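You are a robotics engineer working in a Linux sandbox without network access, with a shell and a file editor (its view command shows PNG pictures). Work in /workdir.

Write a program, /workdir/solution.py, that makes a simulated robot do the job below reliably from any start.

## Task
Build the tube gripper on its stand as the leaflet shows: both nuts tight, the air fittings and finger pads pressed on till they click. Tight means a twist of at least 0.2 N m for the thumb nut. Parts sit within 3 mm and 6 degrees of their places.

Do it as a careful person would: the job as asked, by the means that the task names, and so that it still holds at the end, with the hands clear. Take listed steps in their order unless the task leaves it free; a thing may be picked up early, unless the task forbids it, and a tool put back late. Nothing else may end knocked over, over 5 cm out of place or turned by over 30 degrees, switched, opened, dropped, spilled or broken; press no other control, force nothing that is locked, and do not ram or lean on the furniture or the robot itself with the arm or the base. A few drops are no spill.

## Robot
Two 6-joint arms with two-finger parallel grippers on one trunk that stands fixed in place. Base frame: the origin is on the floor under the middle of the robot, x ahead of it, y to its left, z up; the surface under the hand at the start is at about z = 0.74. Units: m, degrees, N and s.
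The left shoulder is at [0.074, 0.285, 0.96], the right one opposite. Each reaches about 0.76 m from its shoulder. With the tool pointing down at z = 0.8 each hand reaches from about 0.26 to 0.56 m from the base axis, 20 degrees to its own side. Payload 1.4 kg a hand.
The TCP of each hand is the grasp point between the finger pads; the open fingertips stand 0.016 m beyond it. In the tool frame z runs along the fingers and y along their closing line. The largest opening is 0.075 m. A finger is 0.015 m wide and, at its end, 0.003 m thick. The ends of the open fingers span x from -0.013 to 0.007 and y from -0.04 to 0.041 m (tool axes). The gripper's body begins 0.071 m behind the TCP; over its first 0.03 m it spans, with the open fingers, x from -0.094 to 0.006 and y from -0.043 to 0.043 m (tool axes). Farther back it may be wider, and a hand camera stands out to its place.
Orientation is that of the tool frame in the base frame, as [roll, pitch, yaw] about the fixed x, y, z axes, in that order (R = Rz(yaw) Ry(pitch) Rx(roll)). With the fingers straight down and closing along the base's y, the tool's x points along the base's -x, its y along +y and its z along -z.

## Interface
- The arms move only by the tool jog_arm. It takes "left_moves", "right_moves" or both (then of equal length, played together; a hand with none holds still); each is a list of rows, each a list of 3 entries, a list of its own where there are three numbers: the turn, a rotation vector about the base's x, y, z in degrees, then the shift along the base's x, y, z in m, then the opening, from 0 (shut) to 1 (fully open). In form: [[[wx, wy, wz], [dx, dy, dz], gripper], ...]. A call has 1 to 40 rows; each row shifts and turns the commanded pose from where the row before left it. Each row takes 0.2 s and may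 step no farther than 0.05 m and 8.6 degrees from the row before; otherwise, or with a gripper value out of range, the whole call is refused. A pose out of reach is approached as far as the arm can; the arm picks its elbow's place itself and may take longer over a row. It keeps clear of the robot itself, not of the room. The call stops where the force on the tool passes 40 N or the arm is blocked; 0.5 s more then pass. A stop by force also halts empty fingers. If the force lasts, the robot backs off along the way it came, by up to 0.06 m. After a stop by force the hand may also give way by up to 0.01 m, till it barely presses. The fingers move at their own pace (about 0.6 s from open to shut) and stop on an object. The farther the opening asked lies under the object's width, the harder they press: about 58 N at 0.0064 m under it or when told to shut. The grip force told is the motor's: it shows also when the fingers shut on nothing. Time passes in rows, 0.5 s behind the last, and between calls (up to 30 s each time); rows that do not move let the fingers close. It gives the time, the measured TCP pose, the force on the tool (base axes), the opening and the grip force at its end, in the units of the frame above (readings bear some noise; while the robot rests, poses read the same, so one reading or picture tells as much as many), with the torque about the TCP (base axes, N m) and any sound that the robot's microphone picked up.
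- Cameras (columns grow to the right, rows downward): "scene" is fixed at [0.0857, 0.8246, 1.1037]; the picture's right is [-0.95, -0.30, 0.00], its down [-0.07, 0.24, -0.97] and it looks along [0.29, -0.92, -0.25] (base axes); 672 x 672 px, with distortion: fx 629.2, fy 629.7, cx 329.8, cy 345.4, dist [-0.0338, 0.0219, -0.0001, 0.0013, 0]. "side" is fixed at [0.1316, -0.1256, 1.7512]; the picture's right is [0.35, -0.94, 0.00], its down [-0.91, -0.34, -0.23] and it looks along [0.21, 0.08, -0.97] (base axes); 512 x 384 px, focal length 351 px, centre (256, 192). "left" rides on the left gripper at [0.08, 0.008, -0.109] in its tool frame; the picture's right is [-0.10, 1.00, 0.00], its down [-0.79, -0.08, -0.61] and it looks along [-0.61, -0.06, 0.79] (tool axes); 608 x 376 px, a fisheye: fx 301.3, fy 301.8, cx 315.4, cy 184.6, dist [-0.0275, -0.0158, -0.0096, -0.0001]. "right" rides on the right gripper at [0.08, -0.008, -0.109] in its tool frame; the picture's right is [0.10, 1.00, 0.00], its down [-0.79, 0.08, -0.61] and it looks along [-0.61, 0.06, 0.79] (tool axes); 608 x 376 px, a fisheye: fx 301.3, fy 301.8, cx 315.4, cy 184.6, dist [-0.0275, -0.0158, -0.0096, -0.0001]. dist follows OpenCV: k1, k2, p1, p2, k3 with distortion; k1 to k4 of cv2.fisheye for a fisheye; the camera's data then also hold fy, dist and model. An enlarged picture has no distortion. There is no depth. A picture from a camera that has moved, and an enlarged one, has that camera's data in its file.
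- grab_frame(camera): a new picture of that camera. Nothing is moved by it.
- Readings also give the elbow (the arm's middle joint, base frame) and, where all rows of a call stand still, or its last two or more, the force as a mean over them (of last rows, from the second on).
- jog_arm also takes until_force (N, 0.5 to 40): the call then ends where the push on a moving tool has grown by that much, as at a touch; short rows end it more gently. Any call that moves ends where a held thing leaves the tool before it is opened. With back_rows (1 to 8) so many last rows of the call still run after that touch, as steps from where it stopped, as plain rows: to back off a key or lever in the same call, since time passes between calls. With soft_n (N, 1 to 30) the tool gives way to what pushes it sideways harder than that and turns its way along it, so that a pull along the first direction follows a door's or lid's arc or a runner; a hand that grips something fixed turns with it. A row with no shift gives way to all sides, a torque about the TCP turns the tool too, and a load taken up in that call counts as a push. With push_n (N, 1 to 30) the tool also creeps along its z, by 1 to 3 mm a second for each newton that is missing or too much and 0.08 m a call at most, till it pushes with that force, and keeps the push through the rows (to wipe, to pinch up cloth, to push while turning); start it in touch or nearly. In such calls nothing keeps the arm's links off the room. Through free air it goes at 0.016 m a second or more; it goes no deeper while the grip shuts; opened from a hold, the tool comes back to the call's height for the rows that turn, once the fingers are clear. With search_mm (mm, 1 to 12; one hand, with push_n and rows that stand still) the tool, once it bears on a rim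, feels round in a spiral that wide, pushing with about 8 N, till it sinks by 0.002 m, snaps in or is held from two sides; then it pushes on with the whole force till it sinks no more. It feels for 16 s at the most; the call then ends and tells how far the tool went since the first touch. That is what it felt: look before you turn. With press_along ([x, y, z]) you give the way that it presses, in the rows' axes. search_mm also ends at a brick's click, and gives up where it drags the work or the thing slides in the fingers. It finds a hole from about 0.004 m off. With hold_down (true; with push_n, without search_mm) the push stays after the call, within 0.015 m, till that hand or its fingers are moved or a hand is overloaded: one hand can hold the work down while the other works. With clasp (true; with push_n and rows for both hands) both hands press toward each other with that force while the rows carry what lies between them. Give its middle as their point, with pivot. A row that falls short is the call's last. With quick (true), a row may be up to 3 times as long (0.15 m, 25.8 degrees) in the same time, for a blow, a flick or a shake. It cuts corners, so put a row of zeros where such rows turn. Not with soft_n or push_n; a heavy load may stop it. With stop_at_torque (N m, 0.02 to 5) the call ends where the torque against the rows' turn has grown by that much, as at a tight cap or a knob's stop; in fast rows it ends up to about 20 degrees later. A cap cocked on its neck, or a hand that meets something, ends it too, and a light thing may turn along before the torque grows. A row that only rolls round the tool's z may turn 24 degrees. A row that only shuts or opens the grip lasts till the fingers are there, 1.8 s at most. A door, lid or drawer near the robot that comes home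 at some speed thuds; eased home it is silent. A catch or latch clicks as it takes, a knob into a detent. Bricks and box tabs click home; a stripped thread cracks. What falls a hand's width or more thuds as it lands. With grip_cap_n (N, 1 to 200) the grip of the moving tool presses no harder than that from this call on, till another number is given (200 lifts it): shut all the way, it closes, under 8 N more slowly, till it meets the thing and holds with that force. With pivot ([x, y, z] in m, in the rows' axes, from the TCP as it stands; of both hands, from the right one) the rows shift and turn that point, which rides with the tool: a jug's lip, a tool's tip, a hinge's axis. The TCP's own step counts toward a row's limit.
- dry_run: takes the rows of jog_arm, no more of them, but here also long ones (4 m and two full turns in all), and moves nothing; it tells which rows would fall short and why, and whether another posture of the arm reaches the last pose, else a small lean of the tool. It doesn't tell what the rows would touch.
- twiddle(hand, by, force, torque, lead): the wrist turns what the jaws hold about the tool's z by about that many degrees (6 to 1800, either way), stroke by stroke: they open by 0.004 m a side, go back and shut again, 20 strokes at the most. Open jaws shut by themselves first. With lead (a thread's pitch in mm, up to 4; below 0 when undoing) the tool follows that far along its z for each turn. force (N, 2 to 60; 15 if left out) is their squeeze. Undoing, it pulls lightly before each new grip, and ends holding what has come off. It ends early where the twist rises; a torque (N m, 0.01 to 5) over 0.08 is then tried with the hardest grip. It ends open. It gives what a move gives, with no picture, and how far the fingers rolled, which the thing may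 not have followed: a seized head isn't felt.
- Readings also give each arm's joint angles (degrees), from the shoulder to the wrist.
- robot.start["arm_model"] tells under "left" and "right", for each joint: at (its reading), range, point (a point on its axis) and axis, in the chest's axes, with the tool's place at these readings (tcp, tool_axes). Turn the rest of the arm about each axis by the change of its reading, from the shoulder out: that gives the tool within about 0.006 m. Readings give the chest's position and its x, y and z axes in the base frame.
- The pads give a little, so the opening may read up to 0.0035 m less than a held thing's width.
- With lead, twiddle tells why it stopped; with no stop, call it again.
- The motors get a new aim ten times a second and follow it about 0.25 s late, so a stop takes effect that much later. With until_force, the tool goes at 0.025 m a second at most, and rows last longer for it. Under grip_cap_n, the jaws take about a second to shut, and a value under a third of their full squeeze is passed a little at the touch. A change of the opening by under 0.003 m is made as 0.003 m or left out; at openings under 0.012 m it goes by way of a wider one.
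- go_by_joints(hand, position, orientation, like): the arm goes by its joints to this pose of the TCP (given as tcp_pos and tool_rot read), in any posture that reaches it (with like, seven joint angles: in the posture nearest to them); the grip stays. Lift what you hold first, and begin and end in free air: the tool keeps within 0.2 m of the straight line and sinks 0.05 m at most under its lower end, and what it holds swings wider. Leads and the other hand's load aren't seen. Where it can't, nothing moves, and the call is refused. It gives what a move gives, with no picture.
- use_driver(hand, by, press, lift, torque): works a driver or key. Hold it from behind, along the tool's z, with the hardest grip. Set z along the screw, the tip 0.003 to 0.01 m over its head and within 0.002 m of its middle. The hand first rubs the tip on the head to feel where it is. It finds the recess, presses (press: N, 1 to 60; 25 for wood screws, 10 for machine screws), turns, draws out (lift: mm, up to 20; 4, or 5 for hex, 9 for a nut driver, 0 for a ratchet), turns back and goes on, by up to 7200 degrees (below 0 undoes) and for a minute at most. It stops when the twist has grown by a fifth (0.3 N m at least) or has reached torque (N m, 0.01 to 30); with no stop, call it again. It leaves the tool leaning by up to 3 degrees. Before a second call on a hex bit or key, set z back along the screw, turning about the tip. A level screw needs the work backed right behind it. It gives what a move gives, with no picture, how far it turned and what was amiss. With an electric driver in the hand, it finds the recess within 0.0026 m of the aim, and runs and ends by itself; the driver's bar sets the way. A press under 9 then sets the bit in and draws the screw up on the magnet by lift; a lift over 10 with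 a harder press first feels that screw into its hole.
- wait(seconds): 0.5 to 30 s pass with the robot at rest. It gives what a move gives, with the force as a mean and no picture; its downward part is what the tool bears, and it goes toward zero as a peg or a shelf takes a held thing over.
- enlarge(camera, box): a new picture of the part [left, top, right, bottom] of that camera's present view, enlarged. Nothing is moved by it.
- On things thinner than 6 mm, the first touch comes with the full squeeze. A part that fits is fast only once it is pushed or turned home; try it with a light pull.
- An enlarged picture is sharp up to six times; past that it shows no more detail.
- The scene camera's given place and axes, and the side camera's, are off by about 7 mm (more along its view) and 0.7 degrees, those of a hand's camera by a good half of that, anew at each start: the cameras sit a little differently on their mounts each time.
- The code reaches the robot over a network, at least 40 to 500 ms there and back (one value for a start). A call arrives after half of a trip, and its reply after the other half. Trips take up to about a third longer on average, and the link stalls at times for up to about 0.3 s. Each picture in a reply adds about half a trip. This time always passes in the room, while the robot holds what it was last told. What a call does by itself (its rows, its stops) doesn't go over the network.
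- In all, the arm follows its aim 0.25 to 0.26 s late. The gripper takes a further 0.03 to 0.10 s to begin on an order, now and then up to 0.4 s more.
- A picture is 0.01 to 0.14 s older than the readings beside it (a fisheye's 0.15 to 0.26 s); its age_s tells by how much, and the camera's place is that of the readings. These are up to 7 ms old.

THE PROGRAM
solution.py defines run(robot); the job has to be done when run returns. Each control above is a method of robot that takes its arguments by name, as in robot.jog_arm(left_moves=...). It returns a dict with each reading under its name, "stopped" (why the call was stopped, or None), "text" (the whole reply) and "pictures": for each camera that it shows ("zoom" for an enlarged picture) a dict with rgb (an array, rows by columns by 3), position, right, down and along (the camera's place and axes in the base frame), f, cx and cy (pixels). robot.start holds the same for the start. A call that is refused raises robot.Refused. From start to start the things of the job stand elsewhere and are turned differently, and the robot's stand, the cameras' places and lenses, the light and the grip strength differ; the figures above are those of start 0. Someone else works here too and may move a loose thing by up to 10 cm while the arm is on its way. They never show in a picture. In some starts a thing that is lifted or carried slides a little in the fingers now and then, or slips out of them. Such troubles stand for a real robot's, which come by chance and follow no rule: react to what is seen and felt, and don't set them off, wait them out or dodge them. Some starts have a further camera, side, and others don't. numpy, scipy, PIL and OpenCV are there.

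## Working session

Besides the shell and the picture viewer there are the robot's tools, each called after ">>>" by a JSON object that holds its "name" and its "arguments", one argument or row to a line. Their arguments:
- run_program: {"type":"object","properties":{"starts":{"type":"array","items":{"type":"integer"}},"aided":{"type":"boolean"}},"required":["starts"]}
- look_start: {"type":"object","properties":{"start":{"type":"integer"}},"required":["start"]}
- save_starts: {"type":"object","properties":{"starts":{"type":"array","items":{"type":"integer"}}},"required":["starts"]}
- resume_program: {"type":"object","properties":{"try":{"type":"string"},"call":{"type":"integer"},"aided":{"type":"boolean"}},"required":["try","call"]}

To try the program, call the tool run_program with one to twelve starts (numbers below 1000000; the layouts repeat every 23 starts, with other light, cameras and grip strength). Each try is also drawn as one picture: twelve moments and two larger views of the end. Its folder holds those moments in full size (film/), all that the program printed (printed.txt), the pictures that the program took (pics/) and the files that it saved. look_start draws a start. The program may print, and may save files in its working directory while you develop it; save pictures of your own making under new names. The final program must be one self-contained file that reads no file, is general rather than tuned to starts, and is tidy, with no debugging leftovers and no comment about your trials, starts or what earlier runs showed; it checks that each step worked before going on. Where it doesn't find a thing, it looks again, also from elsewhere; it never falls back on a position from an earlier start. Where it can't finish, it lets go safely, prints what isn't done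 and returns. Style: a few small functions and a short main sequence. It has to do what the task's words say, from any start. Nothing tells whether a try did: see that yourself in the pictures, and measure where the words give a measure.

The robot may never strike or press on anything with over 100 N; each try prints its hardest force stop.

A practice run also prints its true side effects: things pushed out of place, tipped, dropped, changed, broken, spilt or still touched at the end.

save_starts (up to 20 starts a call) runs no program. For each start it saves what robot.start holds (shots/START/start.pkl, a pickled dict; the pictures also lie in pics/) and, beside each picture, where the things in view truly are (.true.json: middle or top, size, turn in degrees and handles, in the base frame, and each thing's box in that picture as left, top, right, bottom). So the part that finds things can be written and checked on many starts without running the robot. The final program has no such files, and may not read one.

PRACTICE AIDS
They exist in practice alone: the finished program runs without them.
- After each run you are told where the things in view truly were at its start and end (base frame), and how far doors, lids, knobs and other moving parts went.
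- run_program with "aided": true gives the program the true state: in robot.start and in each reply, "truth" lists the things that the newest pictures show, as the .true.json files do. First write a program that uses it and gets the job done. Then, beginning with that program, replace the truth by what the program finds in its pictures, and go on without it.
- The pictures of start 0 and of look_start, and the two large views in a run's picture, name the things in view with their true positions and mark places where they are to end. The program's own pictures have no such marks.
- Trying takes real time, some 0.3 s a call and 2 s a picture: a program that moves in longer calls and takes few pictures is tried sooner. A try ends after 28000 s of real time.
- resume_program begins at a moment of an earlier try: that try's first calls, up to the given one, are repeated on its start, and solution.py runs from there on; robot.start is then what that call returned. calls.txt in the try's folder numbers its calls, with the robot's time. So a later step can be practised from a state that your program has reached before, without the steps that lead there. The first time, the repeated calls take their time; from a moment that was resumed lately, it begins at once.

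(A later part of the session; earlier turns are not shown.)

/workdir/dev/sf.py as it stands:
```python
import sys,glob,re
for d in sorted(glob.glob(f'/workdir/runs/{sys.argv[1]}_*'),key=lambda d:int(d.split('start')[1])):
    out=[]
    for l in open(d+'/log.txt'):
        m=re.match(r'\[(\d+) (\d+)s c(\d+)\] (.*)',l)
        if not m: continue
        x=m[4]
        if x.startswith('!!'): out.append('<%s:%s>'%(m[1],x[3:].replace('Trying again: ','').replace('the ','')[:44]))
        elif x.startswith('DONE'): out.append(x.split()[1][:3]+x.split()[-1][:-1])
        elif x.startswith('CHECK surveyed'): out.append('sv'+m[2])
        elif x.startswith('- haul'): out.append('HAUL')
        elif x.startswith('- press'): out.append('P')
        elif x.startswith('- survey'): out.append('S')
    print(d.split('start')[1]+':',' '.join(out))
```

>>> {"name": "run_program", "arguments": {
  "starts": [1,4,5,6,11,15,17,19,23,25,35,37]
}}

```text
start 1: the program ran to its end; ended at 2792 s after 1620 calls; force stops 1, the hardest at 40 N; side effects: none; picture: runs/037_start1/film.png
truly, at the start (base frame, m): gripper stand middle [0.574, 0.289, 0.782], turned -180.0 degrees; spacer plate middle [0.434, 0.502, 0.757], turned -67.0 degrees; gripper body middle [0.623, 0.47, 0.81], turned -67.0 degrees; dowel pin middle [0.385, -0.043, 0.766], turned -36.0 degrees; jaw sensor middle [0.53, 0.065, 0.772], turned -90.0 degrees; gripper finger middle [0.345, -0.034, 0.767], turned -160.0 degrees; dowel pin middle [0.329, 0.016, 0.756], turned -82.0 degrees; jaw sensor middle [0.53, 0.02, 0.772], turned -90.0 degrees; gripper finger middle [0.417, 0.151, 0.767], turned -89.0 degrees; thumb nut middle [0.414, 0.078, 0.758], turned 26.0 degrees; red air fitting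 middle [0.477, -0.117, 0.747], turned -103.0 degrees; finger pad middle [0.373, 0.041, 0.758], turned 160.0 degrees; thumb nut middle [0.347, 0.206, 0.758], turned -16.0 degrees; blue air fitting middle [0.569, 0.046, 0.757], turned -36.0 degrees; finger pad middle [0.672, 0.157, 0.75], turned 31.0 degrees; brown mailer left front ear middle [0.368, -0.355, 0.741], turned to -0.0 degrees (shut 90.0, open 0.0)
truly, at the end (base frame, m): gripper stand middle [0.5, 0.287, 0.782], turned -160.0 degrees; spacer plate middle [0.503, 0.278, 0.787], turned -159.0 degrees; gripper body middle [0.503, 0.284, 0.853], turned -160.0 degrees; dowel pin middle [0.542, 0.28, 0.785], turned 164.0 degrees; gripper finger middle [0.488, 0.272, 0.886], turned -158.0 degrees; dowel pin middle [0.474, 0.255, 0.785], turned 43.0 degrees; gripper finger middle [0.521, 0.285, 0.886], turned 19.0 degrees; thumb nut middle [0.446, 0.256, 0.808], turned 21.0 degrees; red air fitting middle [0.506, 0.321, 0.848], turned 134.0 degrees; finger pad middle [0.503, 0.283, 0.877], turned -158.0 degrees; thumb nut middle [0.562, 0.3, 0.808], turned -63.0 degrees; blue air fitting middle [0.476, 0.31, 0.848], turned 75.0 degrees; finger pad middle [0.522, 0.285, 0.915], turned -160.0 degrees; beige kit board middle [0.494, 0.2, 0.752], turned -90.0 degrees; brown mailer front wall middle [0.367, -0.49, 0.741], turned to 0.0 degrees (shut 90.0, open 0.0); brown mailer left front ear middle [0.368, -0.355, 0.741], turned to -0.0 degrees (shut 90.0, open 0.0)
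truly, parts that move: brown mailer left front ear turns from 90 (shut) to 0 (open) degrees: -0 at the start, -0 to -0 on the way, -0 at the end; brown mailer front wall turns from 90 (shut) to 0 (open) degrees: 0 at the start, 0 to 0 on the way, 0 at the end; brown mailer left inner wall turns from 90 (shut) to 0 (open) degrees: 0 at the start, 0 to 0 on the way, 0 at the end
DevStop too long. Done 13

start 4: the program ran to its end; ended at 2504 s after 1620 calls; force stops 0; side effects: none; picture: runs/037_start4/film.png
truly, at the start (base frame, m): gripper stand middle [0.554, 0.028, 0.781], turned -178.0 degrees; spacer plate middle [0.391, 0.329, 0.758], turned -102.0 degrees; gripper body middle [0.608, 0.243, 0.81], turned 24.0 degrees; dowel pin middle [0.274, -0.026, 0.756], turned -58.0 degrees; jaw sensor middle [0.495, -0.103, 0.772], turned -90.0 degrees; gripper finger middle [0.514, -0.295, 0.748], turned -72.0 degrees; dowel pin middle [0.393, -0.064, 0.766], turned -153.0 degrees; jaw sensor middle [0.495, -0.148, 0.772], turned -90.0 degrees; gripper finger middle [0.43, -0.026, 0.767], turned -168.0 degrees; thumb nut middle [0.289, -0.081, 0.75], turned -129.0 degrees; red air fitting middle [0.423, -0.093, 0.757], turned 149.0 degrees; finger pad middle [0.283, -0.16, 0.75], turned -170.0 degrees; thumb nut middle [0.358, -0.199, 0.758], turned 29.0 degrees; blue air fitting middle [0.596, -0.167, 0.757], turned 132.0 degrees; finger pad middle [0.371, 0.114, 0.758], turned -107.0 degrees; sample label middle [0.536, -0.385, 0.815], turned -90.0 degrees
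truly, at the end (base frame, m): gripper stand middle [0.405, 0.069, 0.782], turned -131.0 degrees; spacer plate middle [0.413, 0.063, 0.787], turned -131.0 degrees; gripper body middle [0.408, 0.068, 0.853], turned -130.0 degrees; dowel pin middle [0.444, 0.083, 0.785], turned 128.0 degrees; jaw sensor middle [0.426, 0.031, 0.845], turned -131.0 degrees; gripper finger middle [0.401, 0.05, 0.886], turned 49.0 degrees; dowel pin middle [0.397, 0.029, 0.785], turned -74.0 degrees; jaw sensor middle [0.447, 0.056, 0.845], turned -131.0 degrees; gripper finger middle [0.424, 0.077, 0.886], turned -130.0 degrees; thumb nut middle [0.372, 0.016, 0.808], turned 150.0 degrees; red air fitting middle [0.392, 0.102, 0.848], turned 70.0 degrees; finger pad middle [0.259, -0.221, 0.75], turned -163.0 degrees; thumb nut middle [0.453, 0.11, 0.808], turned 10.0 degrees; blue air fitting middle [0.372, 0.077, 0.848], turned -117.0 degrees; finger pad middle [0.424, 0.077, 0.913], turned -130.0 degrees; brown mailer left front ear middle [0.318, -0.555, 0.741], turned to -0.0 degrees (shut 90.0, open 0.0)
truly, parts that move: brown mailer left front ear turns from 90 (shut) to 0 (open) degrees: -0 at the start, -0 to -0 on the way, -0 at the end; brown mailer left inner wall turns from 90 (shut) to 0 (open) degrees: 0 at the start, 0 to 0 on the way, 0 at the end
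DevStop too many failures. Done 13

start 5: the program ran to its end; ended at 2374 s after 1396 calls; force stops 0; side effects: none; picture: runs/037_start5/film.png
truly, at the start (base frame, m): gripper stand middle [0.555, 0.206, 0.782], turned -91.0 degrees; spacer plate middle [0.45, 0.45, 0.763], turned 36.0 degrees; gripper body middle [0.621, 0.462, 0.81], turned -178.0 degrees; dowel pin middle [0.698, 0.259, 0.756], turned -19.0 degrees; jaw sensor middle [0.562, 0.071, 0.772], turned -91.0 degrees; gripper finger middle [0.406, 0.274, 0.767], turned 147.0 degrees; dowel pin middle [0.379, -0.027, 0.766], turned 102.0 degrees; jaw sensor middle [0.561, 0.026, 0.772], turned -91.0 degrees; gripper finger middle [0.395, 0.115, 0.767], turned 102.0 degrees; thumb nut middle [0.453, -0.065, 0.758], turned 32.0 degrees; red air fitting middle [0.502, 0.078, 0.757], turned -24.0 degrees; finger pad middle [0.41, -0.042, 0.758], turned 136.0 degrees; thumb nut middle [0.461, 0.011, 0.758], turned -171.0 degrees; blue air fitting middle [0.542, -0.106, 0.747], turned -22.0 degrees; finger pad middle [0.407, 0.159, 0.758], turned -170.0 degrees; brown mailer left front ear middle [0.418, -0.355, 0.741], turned to -0.0 degrees (shut 90.0, open 0.0)
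truly, at the end (base frame, m): gripper stand middle [0.491, 0.233, 0.782], turned -137.0 degrees; spacer plate middle [0.497, 0.226, 0.787], turned -137.0 degrees; gripper body middle [0.494, 0.23, 0.853], turned -137.0 degrees; dowel pin middle [0.531, 0.242, 0.785], turned 24.0 degrees; jaw sensor middle [0.507, 0.193, 0.845], turned -136.0 degrees; gripper finger middle [0.485, 0.214, 0.886], turned 43.0 degrees; dowel pin middle [0.479, 0.193, 0.785], turned 70.0 degrees; gripper finger middle [0.511, 0.238, 0.886], turned -137.0 degrees; thumb nut middle [0.452, 0.184, 0.808], turned 31.0 degrees; red air fitting middle [0.482, 0.266, 0.848], turned 90.0 degrees; finger pad middle [0.512, 0.238, 0.914], turned -137.0 degrees; thumb nut middle [0.543, 0.268, 0.808], turned 19.0 degrees; blue air fitting middle [0.459, 0.244, 0.848], turned -149.0 degrees; finger pad middle [0.485, 0.214, 0.913], turned -137.0 degrees; brown mailer front wall middle [0.417, -0.49, 0.741], turned to 0.0 degrees (shut 90.0, open 0.0); brown mailer left front ear middle [0.418, -0.355, 0.741], turned to -0.0 degrees (shut 90.0, open 0.0)
truly, parts that move: brown mailer left front ear turns from 90 (shut) to 0 (open) degrees: -0 at the start, -0 to -0 on the way, -0 at the end; brown mailer front wall turns from 90 (shut) to 0 (open) degrees: 0 at the start, 0 to 0 on the way, 0 at the end; brown mailer left inner wall turns from 90 (shut) to 0 (open) degrees: 0 at the start, 0 to 0 on the way, 0 at the end
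The gripper is built.

start 6: the program ran to its end; ended at 1633 s after 977 calls; force stops 0; side effects: none; picture: runs/037_start6/film.png
truly, at the start (base frame, m): gripper stand middle [0.591, 0.133, 0.78], turned 161.0 degrees; spacer plate middle [0.324, 0.328, 0.756], turned -175.0 degrees; gripper body middle [0.545, 0.38, 0.81], turned -166.0 degrees; dowel pin middle [0.341, 0.075, 0.766], turned -99.0 degrees; jaw sensor middle [0.485, -0.019, 0.772], turned -87.0 degrees; gripper finger middle [0.397, -0.218, 0.748], turned -32.0 degrees; dowel pin middle [0.448, 0.093, 0.766], turned -177.0 degrees; jaw sensor middle [0.487, -0.064, 0.772], turned -87.0 degrees; gripper finger middle [0.265, 0.026, 0.748], turned -19.0 degrees; thumb nut middle [0.42, -0.026, 0.758], turned -137.0 degrees; red air fitting middle [0.262, 0.075, 0.747], turned 64.0 degrees; finger pad middle [0.315, 0.168, 0.758], turned 167.0 degrees; thumb nut middle [0.432, 0.154, 0.758], turned 127.0 degrees; blue air fitting middle [0.511, -0.099, 0.757], turned -128.0 degrees; finger pad middle [0.597, -0.062, 0.758], turned 72.0 degrees; brown mailer left front ear middle [0.318, -0.455, 0.741], turned to -0.0 degrees (shut 90.0, open 0.0)
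truly, at the end (base frame, m): gripper stand middle [0.48, 0.22, 0.782], turned -136.0 degrees; spacer plate middle [0.486, 0.213, 0.787], turned -136.0 degrees; gripper body middle [0.483, 0.218, 0.853], turned -136.0 degrees; dowel pin middle [0.521, 0.23, 0.785], turned 148.0 degrees; jaw sensor middle [0.497, 0.18, 0.845], turned -136.0 degrees; gripper finger middle [0.501, 0.226, 0.886], turned -136.0 degrees; dowel pin middle [0.469, 0.18, 0.785], turned 13.0 degrees; jaw sensor middle [0.52, 0.202, 0.845], turned -136.0 degrees; gripper finger middle [0.475, 0.201, 0.886], turned 44.0 degrees; thumb nut middle [0.442, 0.17, 0.808], turned -160.0 degrees; red air fitting middle [0.472, 0.254, 0.848], turned -44.0 degrees; finger pad middle [0.501, 0.226, 0.913], turned -136.0 degrees; thumb nut middle [0.532, 0.256, 0.808], turned 147.0 degrees; blue air fitting middle [0.449, 0.232, 0.848], turned -124.0 degrees; finger pad middle [0.475, 0.201, 0.913], turned -136.0 degrees; brown mailer left front ear middle [0.318, -0.455, 0.741], turned to -0.0 degrees (shut 90.0, open 0.0)
truly, parts that move: brown mailer left front ear turns from 90 (shut) to 0 (open) degrees: -0 at the start, -0 to -0 on the way, -0 at the end
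The gripper is built.

start 11: the program ran to its end; ended at 2093 s after 1304 calls; force stops 0; side effects: none; picture: runs/037_start11/film.png
truly, at the start (base frame, m): gripper stand middle [0.507, 0.14, 0.782], turned -91.0 degrees; spacer plate middle [0.4, 0.426, 0.759], turned -120.0 degrees; gripper body middle [0.66, 0.34, 0.809], turned -143.0 degrees; dowel pin middle [0.37, -0.151, 0.766], turned 125.0 degrees; jaw sensor middle [0.515, 0.005, 0.772], turned -91.0 degrees; gripper finger middle [0.333, 0.288, 0.767], turned 72.0 degrees; dowel pin middle [0.515, -0.121, 0.766], turned -140.0 degrees; jaw sensor middle [0.515, -0.04, 0.772], turned -91.0 degrees; gripper finger middle [0.448, 0.015, 0.767], turned -82.0 degrees; thumb nut middle [0.627, 0.051, 0.758], turned 100.0 degrees; red air fitting middle [0.619, 0.089, 0.757], turned 18.0 degrees; finger pad middle [0.396, -0.18, 0.75], turned -102.0 degrees; thumb nut middle [0.371, -0.007, 0.758], turned 162.0 degrees; blue air fitting middle [0.407, 0.157, 0.757], turned -138.0 degrees; finger pad middle [0.632, -0.1, 0.758], turned -13.0 degrees; brown mailer left front ear middle [0.368, -0.455, 0.741], turned to -0.0 degrees (shut 90.0, open 0.0)
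truly, at the end (base frame, m): gripper stand middle [0.508, 0.14, 0.782], turned -91.0 degrees; spacer plate middle [0.518, 0.14, 0.787], turned -91.0 degrees; gripper body middle [0.512, 0.14, 0.853], turned -90.0 degrees; dowel pin middle [0.528, 0.104, 0.785], turned 155.0 degrees; jaw sensor middle [0.549, 0.124, 0.845], turned -91.0 degrees; gripper finger middle [0.333, 0.289, 0.767], turned 72.0 degrees; dowel pin middle [0.529, 0.176, 0.785], turned -96.0 degrees; jaw sensor middle [0.549, 0.156, 0.845], turned -90.0 degrees; gripper finger middle [0.448, 0.015, 0.767], turned -82.0 degrees; thumb nut middle [0.519, 0.202, 0.808], turned 100.0 degrees; red air fitting middle [0.76, 0.054, 0.748], turned 8.0 degrees; finger pad middle [0.396, -0.18, 0.75], turned -102.0 degrees; thumb nut middle [0.517, 0.078, 0.808], turned 144.0 degrees; blue air fitting middle [0.408, 0.156, 0.758], turned -61.0 degrees; finger pad middle [0.632, -0.1, 0.758], turned -15.0 degrees; brown mailer left front ear middle [0.368, -0.455, 0.741], turned to -0.0 degrees (shut 90.0, open 0.0)
truly, parts that move: brown mailer left front ear turns from 90 (shut) to 0 (open) degrees: -0 at the start, -0 to -0 on the way, -0 at the end; brown mailer left inner wall turns from 90 (shut) to 0 (open) degrees: 0 at the start, 0 to 0 on the way, 0 at the end
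DevStop too many failures. Done 8

start 15: the program ran to its end; ended at 1693 s after 878 calls; force stops 2, the hardest at 40 N; side effects: none; picture: runs/037_start15/film.png
truly, at the start (base frame, m): gripper stand middle [0.589, 0.075, 0.782], turned -98.0 degrees; spacer plate middle [0.422, 0.338, 0.763], turned 14.0 degrees; gripper body middle [0.612, 0.251, 0.81], turned -176.0 degrees; dowel pin middle [0.488, -0.063, 0.766], turned -163.0 degrees; jaw sensor middle [0.54, -0.057, 0.772], turned -90.0 degrees; gripper finger middle [0.372, 0.003, 0.767], turned 47.0 degrees; dowel pin middle [0.37, -0.08, 0.766], turned -176.0 degrees; jaw sensor middle [0.54, -0.102, 0.772], turned -90.0 degrees; gripper finger middle [0.481, 0.214, 0.767], turned -75.0 degrees; thumb nut middle [0.436, -0.034, 0.758], turned -61.0 degrees; red air fitting middle [0.507, -0.21, 0.757], turned -32.0 degrees; finger pad middle [0.369, 0.093, 0.758], turned -47.0 degrees; thumb nut middle [0.488, 0.122, 0.758], turned 102.0 degrees; blue air fitting middle [0.424, 0.047, 0.757], turned 104.0 degrees; finger pad middle [0.346, 0.212, 0.758], turned 177.0 degrees; beige kit board middle [0.505, 0.078, 0.752], turned -90.0 degrees
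truly, at the end (base frame, m): gripper stand middle [0.461, 0.113, 0.782], turned -36.0 degrees; spacer plate middle [0.468, 0.121, 0.787], turned -36.0 degrees; gripper body middle [0.464, 0.116, 0.853], turned -35.0 degrees; dowel pin middle [0.503, 0.109, 0.785], turned 82.0 degrees; jaw sensor middle [0.411, 0.043, 0.754], turned -168.0 degrees; gripper finger middle [0.372, 0.004, 0.767], turned 47.0 degrees; dowel pin middle [0.444, 0.151, 0.785], turned 84.0 degrees; jaw sensor middle [0.473, 0.155, 0.845], turned -35.0 degrees; gripper finger middle [0.46, 0.282, 0.767], turned -88.0 degrees; thumb nut middle [0.518, 0.085, 0.808], turned -99.0 degrees; red air fitting middle [0.508, -0.209, 0.758], turned 47.0 degrees; finger pad middle [0.394, 0.051, 0.758], turned -87.0 degrees; thumb nut middle [0.417, 0.157, 0.808], turned -176.0 degrees; blue air fitting middle [0.519, 0.26, 0.757], turned 9.0 degrees; finger pad middle [0.346, 0.213, 0.758], turned 178.0 degrees; beige kit board middle [0.504, 0.078, 0.752], turned -90.0 degrees
truly, parts that move: brown mailer left front ear turns from 90 (shut) to 0 (open) degrees: -0 at the start, -0 to -0 on the way, -0 at the end
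DevStop too many failures. Done 7

start 17: the program ran to its end; ended at 1612 s after 1019 calls; force stops 0; side effects: none; picture: runs/037_start17/film.png
truly, at the start (base frame, m): gripper stand middle [0.453, 0.23, 0.782], turned -92.0 degrees; spacer plate middle [0.367, 0.409, 0.763], turned 24.0 degrees; gripper body middle [0.666, 0.362, 0.793], turned 101.0 degrees; dowel pin middle [0.595, 0.01, 0.744], turned -62.0 degrees; jaw sensor middle [0.458, 0.094, 0.772], turned -92.0 degrees; gripper finger middle [0.494, 0.04, 0.767], turned -108.0 degrees; dowel pin middle [0.351, 0.087, 0.766], turned 53.0 degrees; jaw sensor middle [0.456, 0.049, 0.772], turned -92.0 degrees; gripper finger middle [0.366, -0.058, 0.767], turned 105.0 degrees; thumb nut middle [0.318, 0.016, 0.758], turned 30.0 degrees; red air fitting middle [0.333, 0.169, 0.757], turned -59.0 degrees; finger pad middle [0.583, 0.2, 0.758], turned 166.0 degrees; thumb nut middle [0.27, 0.087, 0.758], turned 5.0 degrees; blue air fitting middle [0.406, 0.053, 0.757], turned 36.0 degrees; finger pad middle [0.322, 0.133, 0.758], turned 108.0 degrees; beige kit board middle [0.428, 0.231, 0.752], turned -92.0 degrees
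truly, at the end (base frame, m): gripper stand middle [0.453, 0.23, 0.782], turned -92.0 degrees; spacer plate middle [0.463, 0.229, 0.787], turned -93.0 degrees; gripper body middle [0.457, 0.229, 0.853], turned -93.0 degrees; dowel pin middle [0.472, 0.193, 0.785], turned 20.0 degrees; jaw sensor middle [0.493, 0.211, 0.845], turned -93.0 degrees; gripper finger middle [0.462, 0.211, 0.886], turned -93.0 degrees; dowel pin middle [0.476, 0.265, 0.785], turned 171.0 degrees; jaw sensor middle [0.495, 0.243, 0.845], turned -92.0 degrees; gripper finger middle [0.464, 0.247, 0.886], turned 87.0 degrees; thumb nut middle [0.461, 0.167, 0.808], turned 43.0 degrees; red air fitting middle [0.424, 0.247, 0.848], turned 99.0 degrees; finger pad middle [0.464, 0.247, 0.913], turned 87.0 degrees; thumb nut middle [0.465, 0.291, 0.808], turned 9.0 degrees; blue air fitting middle [0.422, 0.215, 0.848], turned -135.0 degrees; finger pad middle [0.462, 0.211, 0.913], turned -92.0 degrees; brown mailer front wall middle [0.317, -0.49, 0.741], turned to 0.0 degrees (shut 90.0, open 0.0)
truly, parts that move: brown mailer front wall turns from 90 (shut) to 0 (open) degrees: 0 at the start, 0 to 0 on the way, 0 at the end; brown mailer left front ear turns from 90 (shut) to 0 (open) degrees: -0 at the start, -0 to -0 on the way, -0 at the end
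The gripper is built.

start 19: the program ran to its end; ended at 1893 s after 1072 calls; force stops 0; side effects: none; picture: runs/037_start19/film.png
truly, at the start (base frame, m): gripper stand middle [0.525, 0.105, 0.782], turned -89.0 degrees; spacer plate middle [0.358, 0.233, 0.756], turned -81.0 degrees; gripper body middle [0.424, 0.414, 0.809], turned -29.0 degrees; dowel pin middle [0.668, -0.086, 0.756], turned 68.0 degrees; jaw sensor middle [0.537, -0.029, 0.772], turned -89.0 degrees; gripper finger middle [0.421, 0.228, 0.767], turned 156.0 degrees; dowel pin middle [0.322, 0.015, 0.756], turned -112.0 degrees; jaw sensor middle [0.538, -0.074, 0.772], turned -89.0 degrees; gripper finger middle [0.618, 0.146, 0.767], turned -159.0 degrees; thumb nut middle [0.652, 0.047, 0.758], turned -75.0 degrees; red air fitting middle [0.377, -0.136, 0.757], turned 128.0 degrees; finger pad middle [0.424, 0.185, 0.758], turned -34.0 degrees; thumb nut middle [0.39, 0.042, 0.758], turned -87.0 degrees; blue air fitting middle [0.358, -0.016, 0.757], turned 79.0 degrees; finger pad middle [0.412, 0.005, 0.758], turned 12.0 degrees; beige kit board middle [0.5, 0.105, 0.752], turned -89.0 degrees
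truly, at the end (base frame, m): gripper stand middle [0.473, 0.123, 0.782], turned -125.0 degrees; spacer plate middle [0.481, 0.117, 0.787], turned -125.0 degrees; gripper body middle [0.476, 0.122, 0.853], turned -125.0 degrees; dowel pin middle [0.511, 0.141, 0.785], turned 82.0 degrees; jaw sensor middle [0.498, 0.088, 0.845], turned -124.0 degrees; gripper finger middle [0.471, 0.103, 0.886], turned 55.0 degrees; dowel pin middle [0.47, 0.082, 0.785], turned -23.0 degrees; jaw sensor middle [0.516, 0.114, 0.845], turned -125.0 degrees; gripper finger middle [0.492, 0.133, 0.886], turned -124.0 degrees; thumb nut middle [0.517, 0.169, 0.808], turned -142.0 degrees; red air fitting middle [0.457, 0.154, 0.848], turned 80.0 degrees; finger pad middle [0.471, 0.104, 0.913], turned -125.0 degrees; thumb nut middle [0.446, 0.067, 0.808], turned 146.0 degrees; blue air fitting middle [0.439, 0.128, 0.848], turned -129.0 degrees; finger pad middle [0.491, 0.133, 0.913], turned -125.0 degrees; brown mailer left front ear middle [0.368, -0.455, 0.741], turned to -0.0 degrees (shut 90.0, open 0.0)
truly, parts that move: brown mailer left front ear turns from 90 (shut) to 0 (open) degrees: -0 at the start, -0 to -0 on the way, -0 at the end; brown mailer left inner wall turns from 90 (shut) to 0 (open) degrees: 0 at the start, 0 to 0 on the way, 0 at the end
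The gripper is built.

start 23: the program ran to its end; ended at 1984 s after 1044 calls; force stops 0; side effects: none; picture: runs/037_start23/film.png
truly, at the start (base frame, m): gripper stand middle [0.416, 0.0, 0.782], turned -89.0 degrees; spacer plate middle [0.238, 0.157, 0.756], turned -87.0 degrees; gripper body middle [0.406, 0.265, 0.81], turned -9.0 degrees; dowel pin middle [0.244, -0.125, 0.766], turned -75.0 degrees; jaw sensor middle [0.428, -0.134, 0.772], turned -89.0 degrees; gripper finger middle [0.456, -0.218, 0.767], turned 114.0 degrees; dowel pin middle [0.472, -0.125, 0.766], turned -111.0 degrees; jaw sensor middle [0.428, -0.179, 0.772], turned -89.0 degrees; gripper finger middle [0.246, -0.18, 0.767], turned 126.0 degrees; thumb nut middle [0.562, -0.199, 0.752], turned 111.0 degrees; red air fitting middle [0.518, 0.017, 0.757], turned -127.0 degrees; finger pad middle [0.319, -0.224, 0.758], turned 30.0 degrees; thumb nut middle [0.552, -0.259, 0.758], turned 7.0 degrees; blue air fitting middle [0.508, -0.107, 0.757], turned -63.0 degrees; finger pad middle [0.268, -0.01, 0.758], turned 122.0 degrees; beige kit board middle [0.391, 0.0, 0.752], turned -89.0 degrees
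truly, at the end (base frame, m): gripper stand middle [0.416, 0.001, 0.782], turned -90.0 degrees; spacer plate middle [0.426, 0.001, 0.787], turned -89.0 degrees; gripper body middle [0.42, 0.0, 0.853], turned -89.0 degrees; dowel pin middle [0.437, 0.037, 0.785], turned 134.0 degrees; jaw sensor middle [0.457, -0.015, 0.845], turned -89.0 degrees; gripper finger middle [0.426, 0.018, 0.886], turned 91.0 degrees; dowel pin middle [0.438, -0.035, 0.785], turned -49.0 degrees; jaw sensor middle [0.457, 0.017, 0.845], turned -90.0 degrees; gripper finger middle [0.426, -0.018, 0.886], turned 90.0 degrees; thumb nut middle [0.427, -0.061, 0.808], turned 129.0 degrees; red air fitting middle [0.386, 0.016, 0.848], turned -180.0 degrees; finger pad middle [0.426, 0.018, 0.913], turned -91.0 degrees; thumb nut middle [0.426, 0.063, 0.808], turned 13.0 degrees; blue air fitting middle [0.387, -0.016, 0.848], turned -160.0 degrees; finger pad middle [0.427, -0.018, 0.913], turned -90.0 degrees; brown mailer left front ear middle [0.268, -0.555, 0.741], turned to -0.0 degrees (shut 90.0, open 0.0)
truly, parts that move: brown mailer left front ear turns from 90 (shut) to 0 (open) degrees: -0 at the start, -0 to -0 on the way, -0 at the end
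The gripper is built.

start 25: the program ran to its end; ended at 2111 s after 1239 calls; force stops 3, the hardest at 44 N; side effects: none; picture: runs/037_start25/film.png
truly, at the start (base frame, m): gripper stand middle [0.346, 0.262, 0.782], turned 3.0 degrees; spacer plate middle [0.28, 0.485, 0.761], turned 132.0 degrees; gripper body middle [0.51, 0.472, 0.81], turned 97.0 degrees; dowel pin middle [0.378, 0.153, 0.766], turned -167.0 degrees; jaw sensor middle [0.425, 0.084, 0.772], turned -89.0 degrees; gripper finger middle [0.407, 0.391, 0.767], turned 108.0 degrees; dowel pin middle [0.329, -0.026, 0.766], turned -12.0 degrees; jaw sensor middle [0.426, 0.039, 0.772], turned -89.0 degrees; gripper finger middle [0.293, 0.122, 0.767], turned 156.0 degrees; thumb nut middle [0.508, 0.242, 0.758], turned 125.0 degrees; red air fitting middle [0.285, -0.009, 0.757], turned -159.0 degrees; finger pad middle [0.5, -0.092, 0.75], turned -89.0 degrees; thumb nut middle [0.503, 0.124, 0.758], turned 117.0 degrees; blue air fitting middle [0.556, 0.256, 0.751], turned 28.0 degrees; finger pad middle [0.525, 0.076, 0.758], turned -35.0 degrees; brown mailer left front ear middle [0.268, -0.355, 0.741], turned to -0.0 degrees (shut 90.0, open 0.0)
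truly, at the end (base frame, m): gripper stand middle [0.346, 0.262, 0.782], turned 3.0 degrees; spacer plate middle [0.346, 0.272, 0.787], turned 3.0 degrees; gripper body middle [0.346, 0.266, 0.853], turned 2.0 degrees; dowel pin middle [0.309, 0.281, 0.785], turned -178.0 degrees; jaw sensor middle [0.36, 0.304, 0.845], turned 2.0 degrees; gripper finger middle [0.328, 0.271, 0.886], turned 2.0 degrees; dowel pin middle [0.381, 0.285, 0.785], turned -144.0 degrees; jaw sensor middle [0.328, 0.303, 0.845], turned 2.0 degrees; gripper finger middle [0.364, 0.273, 0.886], turned -177.0 degrees; thumb nut middle [0.284, 0.269, 0.808], turned -102.0 degrees; red air fitting middle [0.331, 0.232, 0.848], turned -110.0 degrees; finger pad middle [0.3, 0.024, 0.76], turned -31.0 degrees; thumb nut middle [0.408, 0.275, 0.808], turned -7.0 degrees; blue air fitting middle [0.363, 0.233, 0.848], turned -140.0 degrees; finger pad middle [0.34, -0.005, 0.76], turned -32.0 degrees; beige kit board middle [0.387, 0.218, 0.752], turned -89.0 degrees
truly, parts that move: brown mailer left front ear turns from 90 (shut) to 0 (open) degrees: -0 at the start, -0 to -0 on the way, -0 at the end; brown mailer front wall turns from 90 (shut) to 0 (open) degrees: 0 at the start, 0 to 0 on the way, 0 at the end; brown mailer left outer wall turns from 90 (shut) to 0 (open) degrees: 0 at the start, 0 to 0 on the way, 0 at the end
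DevStop too many failures. Done 12

start 35: the program ran to its end; ended at 1462 s after 803 calls; force stops 0; side effects: none; picture: runs/037_start35/film.png
truly, at the start (base frame, m): gripper stand middle [0.433, 0.18, 0.782], turned -87.0 degrees; spacer plate middle [0.318, 0.47, 0.756], turned -180.0 degrees; gripper body middle [0.462, 0.387, 0.81], turned -87.0 degrees; dowel pin middle [0.279, 0.147, 0.766], turned 48.0 degrees; jaw sensor middle [0.45, 0.046, 0.772], turned -87.0 degrees; gripper finger middle [0.285, 0.257, 0.767], turned 110.0 degrees; dowel pin middle [0.55, -0.021, 0.766], turned 120.0 degrees; jaw sensor middle [0.452, 0.001, 0.772], turned -87.0 degrees; gripper finger middle [0.546, 0.129, 0.767], turned 130.0 degrees; thumb nut middle [0.467, -0.091, 0.758], turned -76.0 degrees; red air fitting middle [0.295, -0.073, 0.757], turned 81.0 degrees; finger pad middle [0.23, 0.199, 0.75], turned -169.0 degrees; thumb nut middle [0.321, 0.066, 0.758], turned 65.0 degrees; blue air fitting middle [0.384, -0.116, 0.757], turned -171.0 degrees; finger pad middle [0.552, -0.081, 0.758], turned -175.0 degrees; brown mailer left front ear middle [0.268, -0.405, 0.741], turned to -0.0 degrees (shut 90.0, open 0.0)
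truly, at the end (base frame, m): gripper stand middle [0.433, 0.18, 0.782], turned -87.0 degrees; spacer plate middle [0.443, 0.18, 0.787], turned -87.0 degrees; gripper body middle [0.437, 0.18, 0.853], turned -87.0 degrees; dowel pin middle [0.456, 0.145, 0.785], turned 129.0 degrees; jaw sensor middle [0.475, 0.166, 0.845], turned -86.0 degrees; gripper finger middle [0.442, 0.198, 0.886], turned 93.0 degrees; dowel pin middle [0.452, 0.217, 0.785], turned 97.0 degrees; jaw sensor middle [0.473, 0.198, 0.845], turned -86.0 degrees; gripper finger middle [0.444, 0.162, 0.886], turned 94.0 degrees; thumb nut middle [0.446, 0.119, 0.808], turned -88.0 degrees; red air fitting middle [0.402, 0.194, 0.848], turned 99.0 degrees; finger pad middle [0.444, 0.162, 0.913], turned 94.0 degrees; thumb nut middle [0.44, 0.243, 0.808], turned 84.0 degrees; blue air fitting middle [0.404, 0.162, 0.848], turned -138.0 degrees; finger pad middle [0.442, 0.198, 0.913], turned 93.0 degrees; brown mailer left front ear middle [0.268, -0.405, 0.741], turned to -0.0 degrees (shut 90.0, open 0.0)
truly, parts that move: brown mailer left front ear turns from 90 (shut) to 0 (open) degrees: -0 at the start, -0 to -0 on the way, -0 at the end; brown mailer left outer wall turns from 90 (shut) to 0 (open) degrees: 0 at the start, 0 to 0 on the way, 0 at the end
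The gripper is built.

start 37: the program ran to its end; ended at 1916 s after 940 calls; force stops 0; side effects: none; picture: runs/037_start37/film.png
truly, at the start (base frame, m): gripper stand middle [0.462, 0.067, 0.782], turned -89.0 degrees; spacer plate middle [0.36, 0.35, 0.759], turned 47.0 degrees; gripper body middle [0.652, 0.199, 0.798], turned -96.0 degrees; dowel pin middle [0.378, 0.177, 0.766], turned -16.0 degrees; jaw sensor middle [0.474, -0.068, 0.772], turned -89.0 degrees; gripper finger middle [0.361, 0.115, 0.767], turned 111.0 degrees; dowel pin middle [0.419, -0.099, 0.766], turned 162.0 degrees; jaw sensor middle [0.475, -0.113, 0.772], turned -89.0 degrees; gripper finger middle [0.574, -0.064, 0.767], turned 94.0 degrees; thumb nut middle [0.36, 0.036, 0.758], turned 84.0 degrees; red air fitting middle [0.61, -0.092, 0.751], turned -74.0 degrees; finger pad middle [0.291, 0.047, 0.758], turned -145.0 degrees; thumb nut middle [0.266, -0.152, 0.753], turned 89.0 degrees; blue air fitting middle [0.586, -0.197, 0.757], turned -92.0 degrees; finger pad middle [0.588, 0.068, 0.758], turned -123.0 degrees; beige kit board middle [0.437, 0.066, 0.752], turned -89.0 degrees
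truly, at the end (base frame, m): gripper stand middle [0.462, 0.067, 0.782], turned -89.0 degrees; spacer plate middle [0.472, 0.067, 0.787], turned -90.0 degrees; gripper body middle [0.466, 0.067, 0.853], turned -89.0 degrees; dowel pin middle [0.482, 0.103, 0.785], turned -79.0 degrees; jaw sensor middle [0.503, 0.051, 0.845], turned -89.0 degrees; gripper finger middle [0.471, 0.085, 0.886], turned 91.0 degrees; dowel pin middle [0.484, 0.031, 0.785], turned 29.0 degrees; jaw sensor middle [0.502, 0.083, 0.845], turned -89.0 degrees; gripper finger middle [0.472, 0.049, 0.886], turned 91.0 degrees; thumb nut middle [0.471, 0.129, 0.808], turned -102.0 degrees; red air fitting middle [0.431, 0.082, 0.848], turned -148.0 degrees; finger pad middle [0.472, 0.049, 0.913], turned 91.0 degrees; thumb nut middle [0.473, 0.005, 0.808], turned -65.0 degrees; blue air fitting middle [0.432, 0.05, 0.848], turned 142.0 degrees; finger pad middle [0.472, 0.085, 0.915], turned 90.0 degrees; brown mailer left front ear middle [0.318, -0.505, 0.741], turned to -0.0 degrees (shut 90.0, open 0.0)
truly, parts that move: brown mailer left front ear turns from 90 (shut) to 0 (open) degrees: -0 at the start, -0 to -0 on the way, -0 at the end; brown mailer left inner wall turns from 90 (shut) to 0 (open) degrees: 0 at the start, 0 to 0 on the way, 0 at the end
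The gripper is built.
```

```bash
cd /workdir; python dev/sf.py 037; wc -l src/*.py
```

```text
1: S sv395 HAUL HAUL <238:no grip gets dowel to its place> S dow66 S <430:no dowel is to be seen> S dow361 spa47 bod47 nut264 <691:stand is not where it was> nut306 sen73 sen77 red96 blu54 fin46 fin45 <1049:left arm stopped: stopped in row 10 (left ha> S P pad252 S <1341:no pad is to be seen> S <1477:no pad is to be seen> S <1607:no pad is to be seen> S <1620:DevStop too long. Done 13>
4: S sv318 HAUL dow46 dow54 spa44 bod76 nut216 nut197 sen101 sen54 red86 blu95 fin42 fin73 pad79 <966:pad is not where it was> S <1100:no pad is to be seen> S <1230:no pad is to be seen> S <1360:no pad is to be seen> S <1490:no pad is to be seen> S <1620:no pad is to be seen> <1620:DevStop too many failures. Done 13>
5: S sv338 HAUL dow45 S <410:no dowel is to be seen> S <549:no dowel is to be seen> S dow718 spa47 bod46 nut257 nut245 sen76 sen70 red88 blu90 fin49 fin47 P pad93 pad94 <1394:The gripper is built.>
6: S sv303 <180:left arm stopped: stopped in row 7 (left han> S HAUL dow46 dow46 spa37 bod40 nut196 nut220 sen83 sen42 red94 blu88 fin44 fin82 pad74 pad89 <975:The gripper is built.>
11: S sv309 dow50 dow48 spa41 bod77 nut274 nut273 sen86 sen59 <650:fingers missed red fitting> S <784:no red fitting is to be seen> S <914:no red fitting is to be seen> S <1044:no red fitting is to be seen> S <1174:no red fitting is to be seen> S <1304:no red fitting is to be seen> <1304:DevStop too many failures. Done 8>
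15: S sv328 HAUL dow52 dow55 spa45 bod48 nut184 <542:right arm stopped: stopped in row 2 (right h> nut282 sen80 <750:fingers do not get down beside sensor> S <776:fingers do not get down beside sensor> S <805:fingers do not get down beside sensor> S <825:fingers do not get down beside sensor> S <853:fingers do not get down beside sensor> S <876:fingers do not get down beside sensor> <878:DevStop too many failures. Done 7>
17: S sv279 dow48 dow105 <286:left arm stopped: stopped in row 4 (left han> S spa88 bod102 nut199 nut190 sen59 sen43 red83 blu121 fin39 fin41 pad78 <936:pad is not where it was> S pad133 <1017:The gripper is built.>
19: S sv421 HAUL dow57 S dow240 spa44 bod44 <561:left arm stopped: stopped in row 5 (left han> S nut252 nut221 sen96 sen93 red62 blu56 fin40 fin44 pad53 pad59 <1070:The gripper is built.>
23: S sv437 dow60 S dow161 spa53 bod54 nut259 nut246 sen150 sen77 red100 blu106 fin44 fin49 pad95 pad85 <1042:The gripper is built.>
25: S sv310 dow45 dow54 spa43 bod44 nut466 <460:nut is not where it was> S nut194 sen52 sen84 red67 blu81 fin44 fin41 <851:right arm stopped: stopped in row 1 (right h> <868:a pose is beyond right arm's reach> S <1006:pad does not go in> <1071:right arm stopped: stopped in row 1 (right h> <1189:pad does not go in> <1225:right arm stopped: stopped in row 1 (right h> <1239:DevStop too many failures. Done 12>
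35: S sv330 dow45 dow49 spa48 bod42 nut219 <393:fingers missed nut> S nut256 sen39 sen53 red54 blu55 fin46 fin42 pad96 pad83 <801:The gripper is built.>
37: S sv384 dow48 dow62 spa56 bod82 nut266 nut342 sen84 sen74 red106 blu67 fin47 fin54 P pad145 pad92 <938:The gripper is built.>
  134 src/a_math.py
   82 src/b_shape.py
  103 src/c_parts.py
  188 src/d_vision.py
  134 src/e_find.py
  123 src/f_arm.py
  117 src/g_space.py
  296 src/h_look.py
  122 src/i_plan.py
  179 src/j_hand.py
  220 src/k_fit.py
  112 src/l_haul.py
   22 src/m_main.py
 1832 total
```

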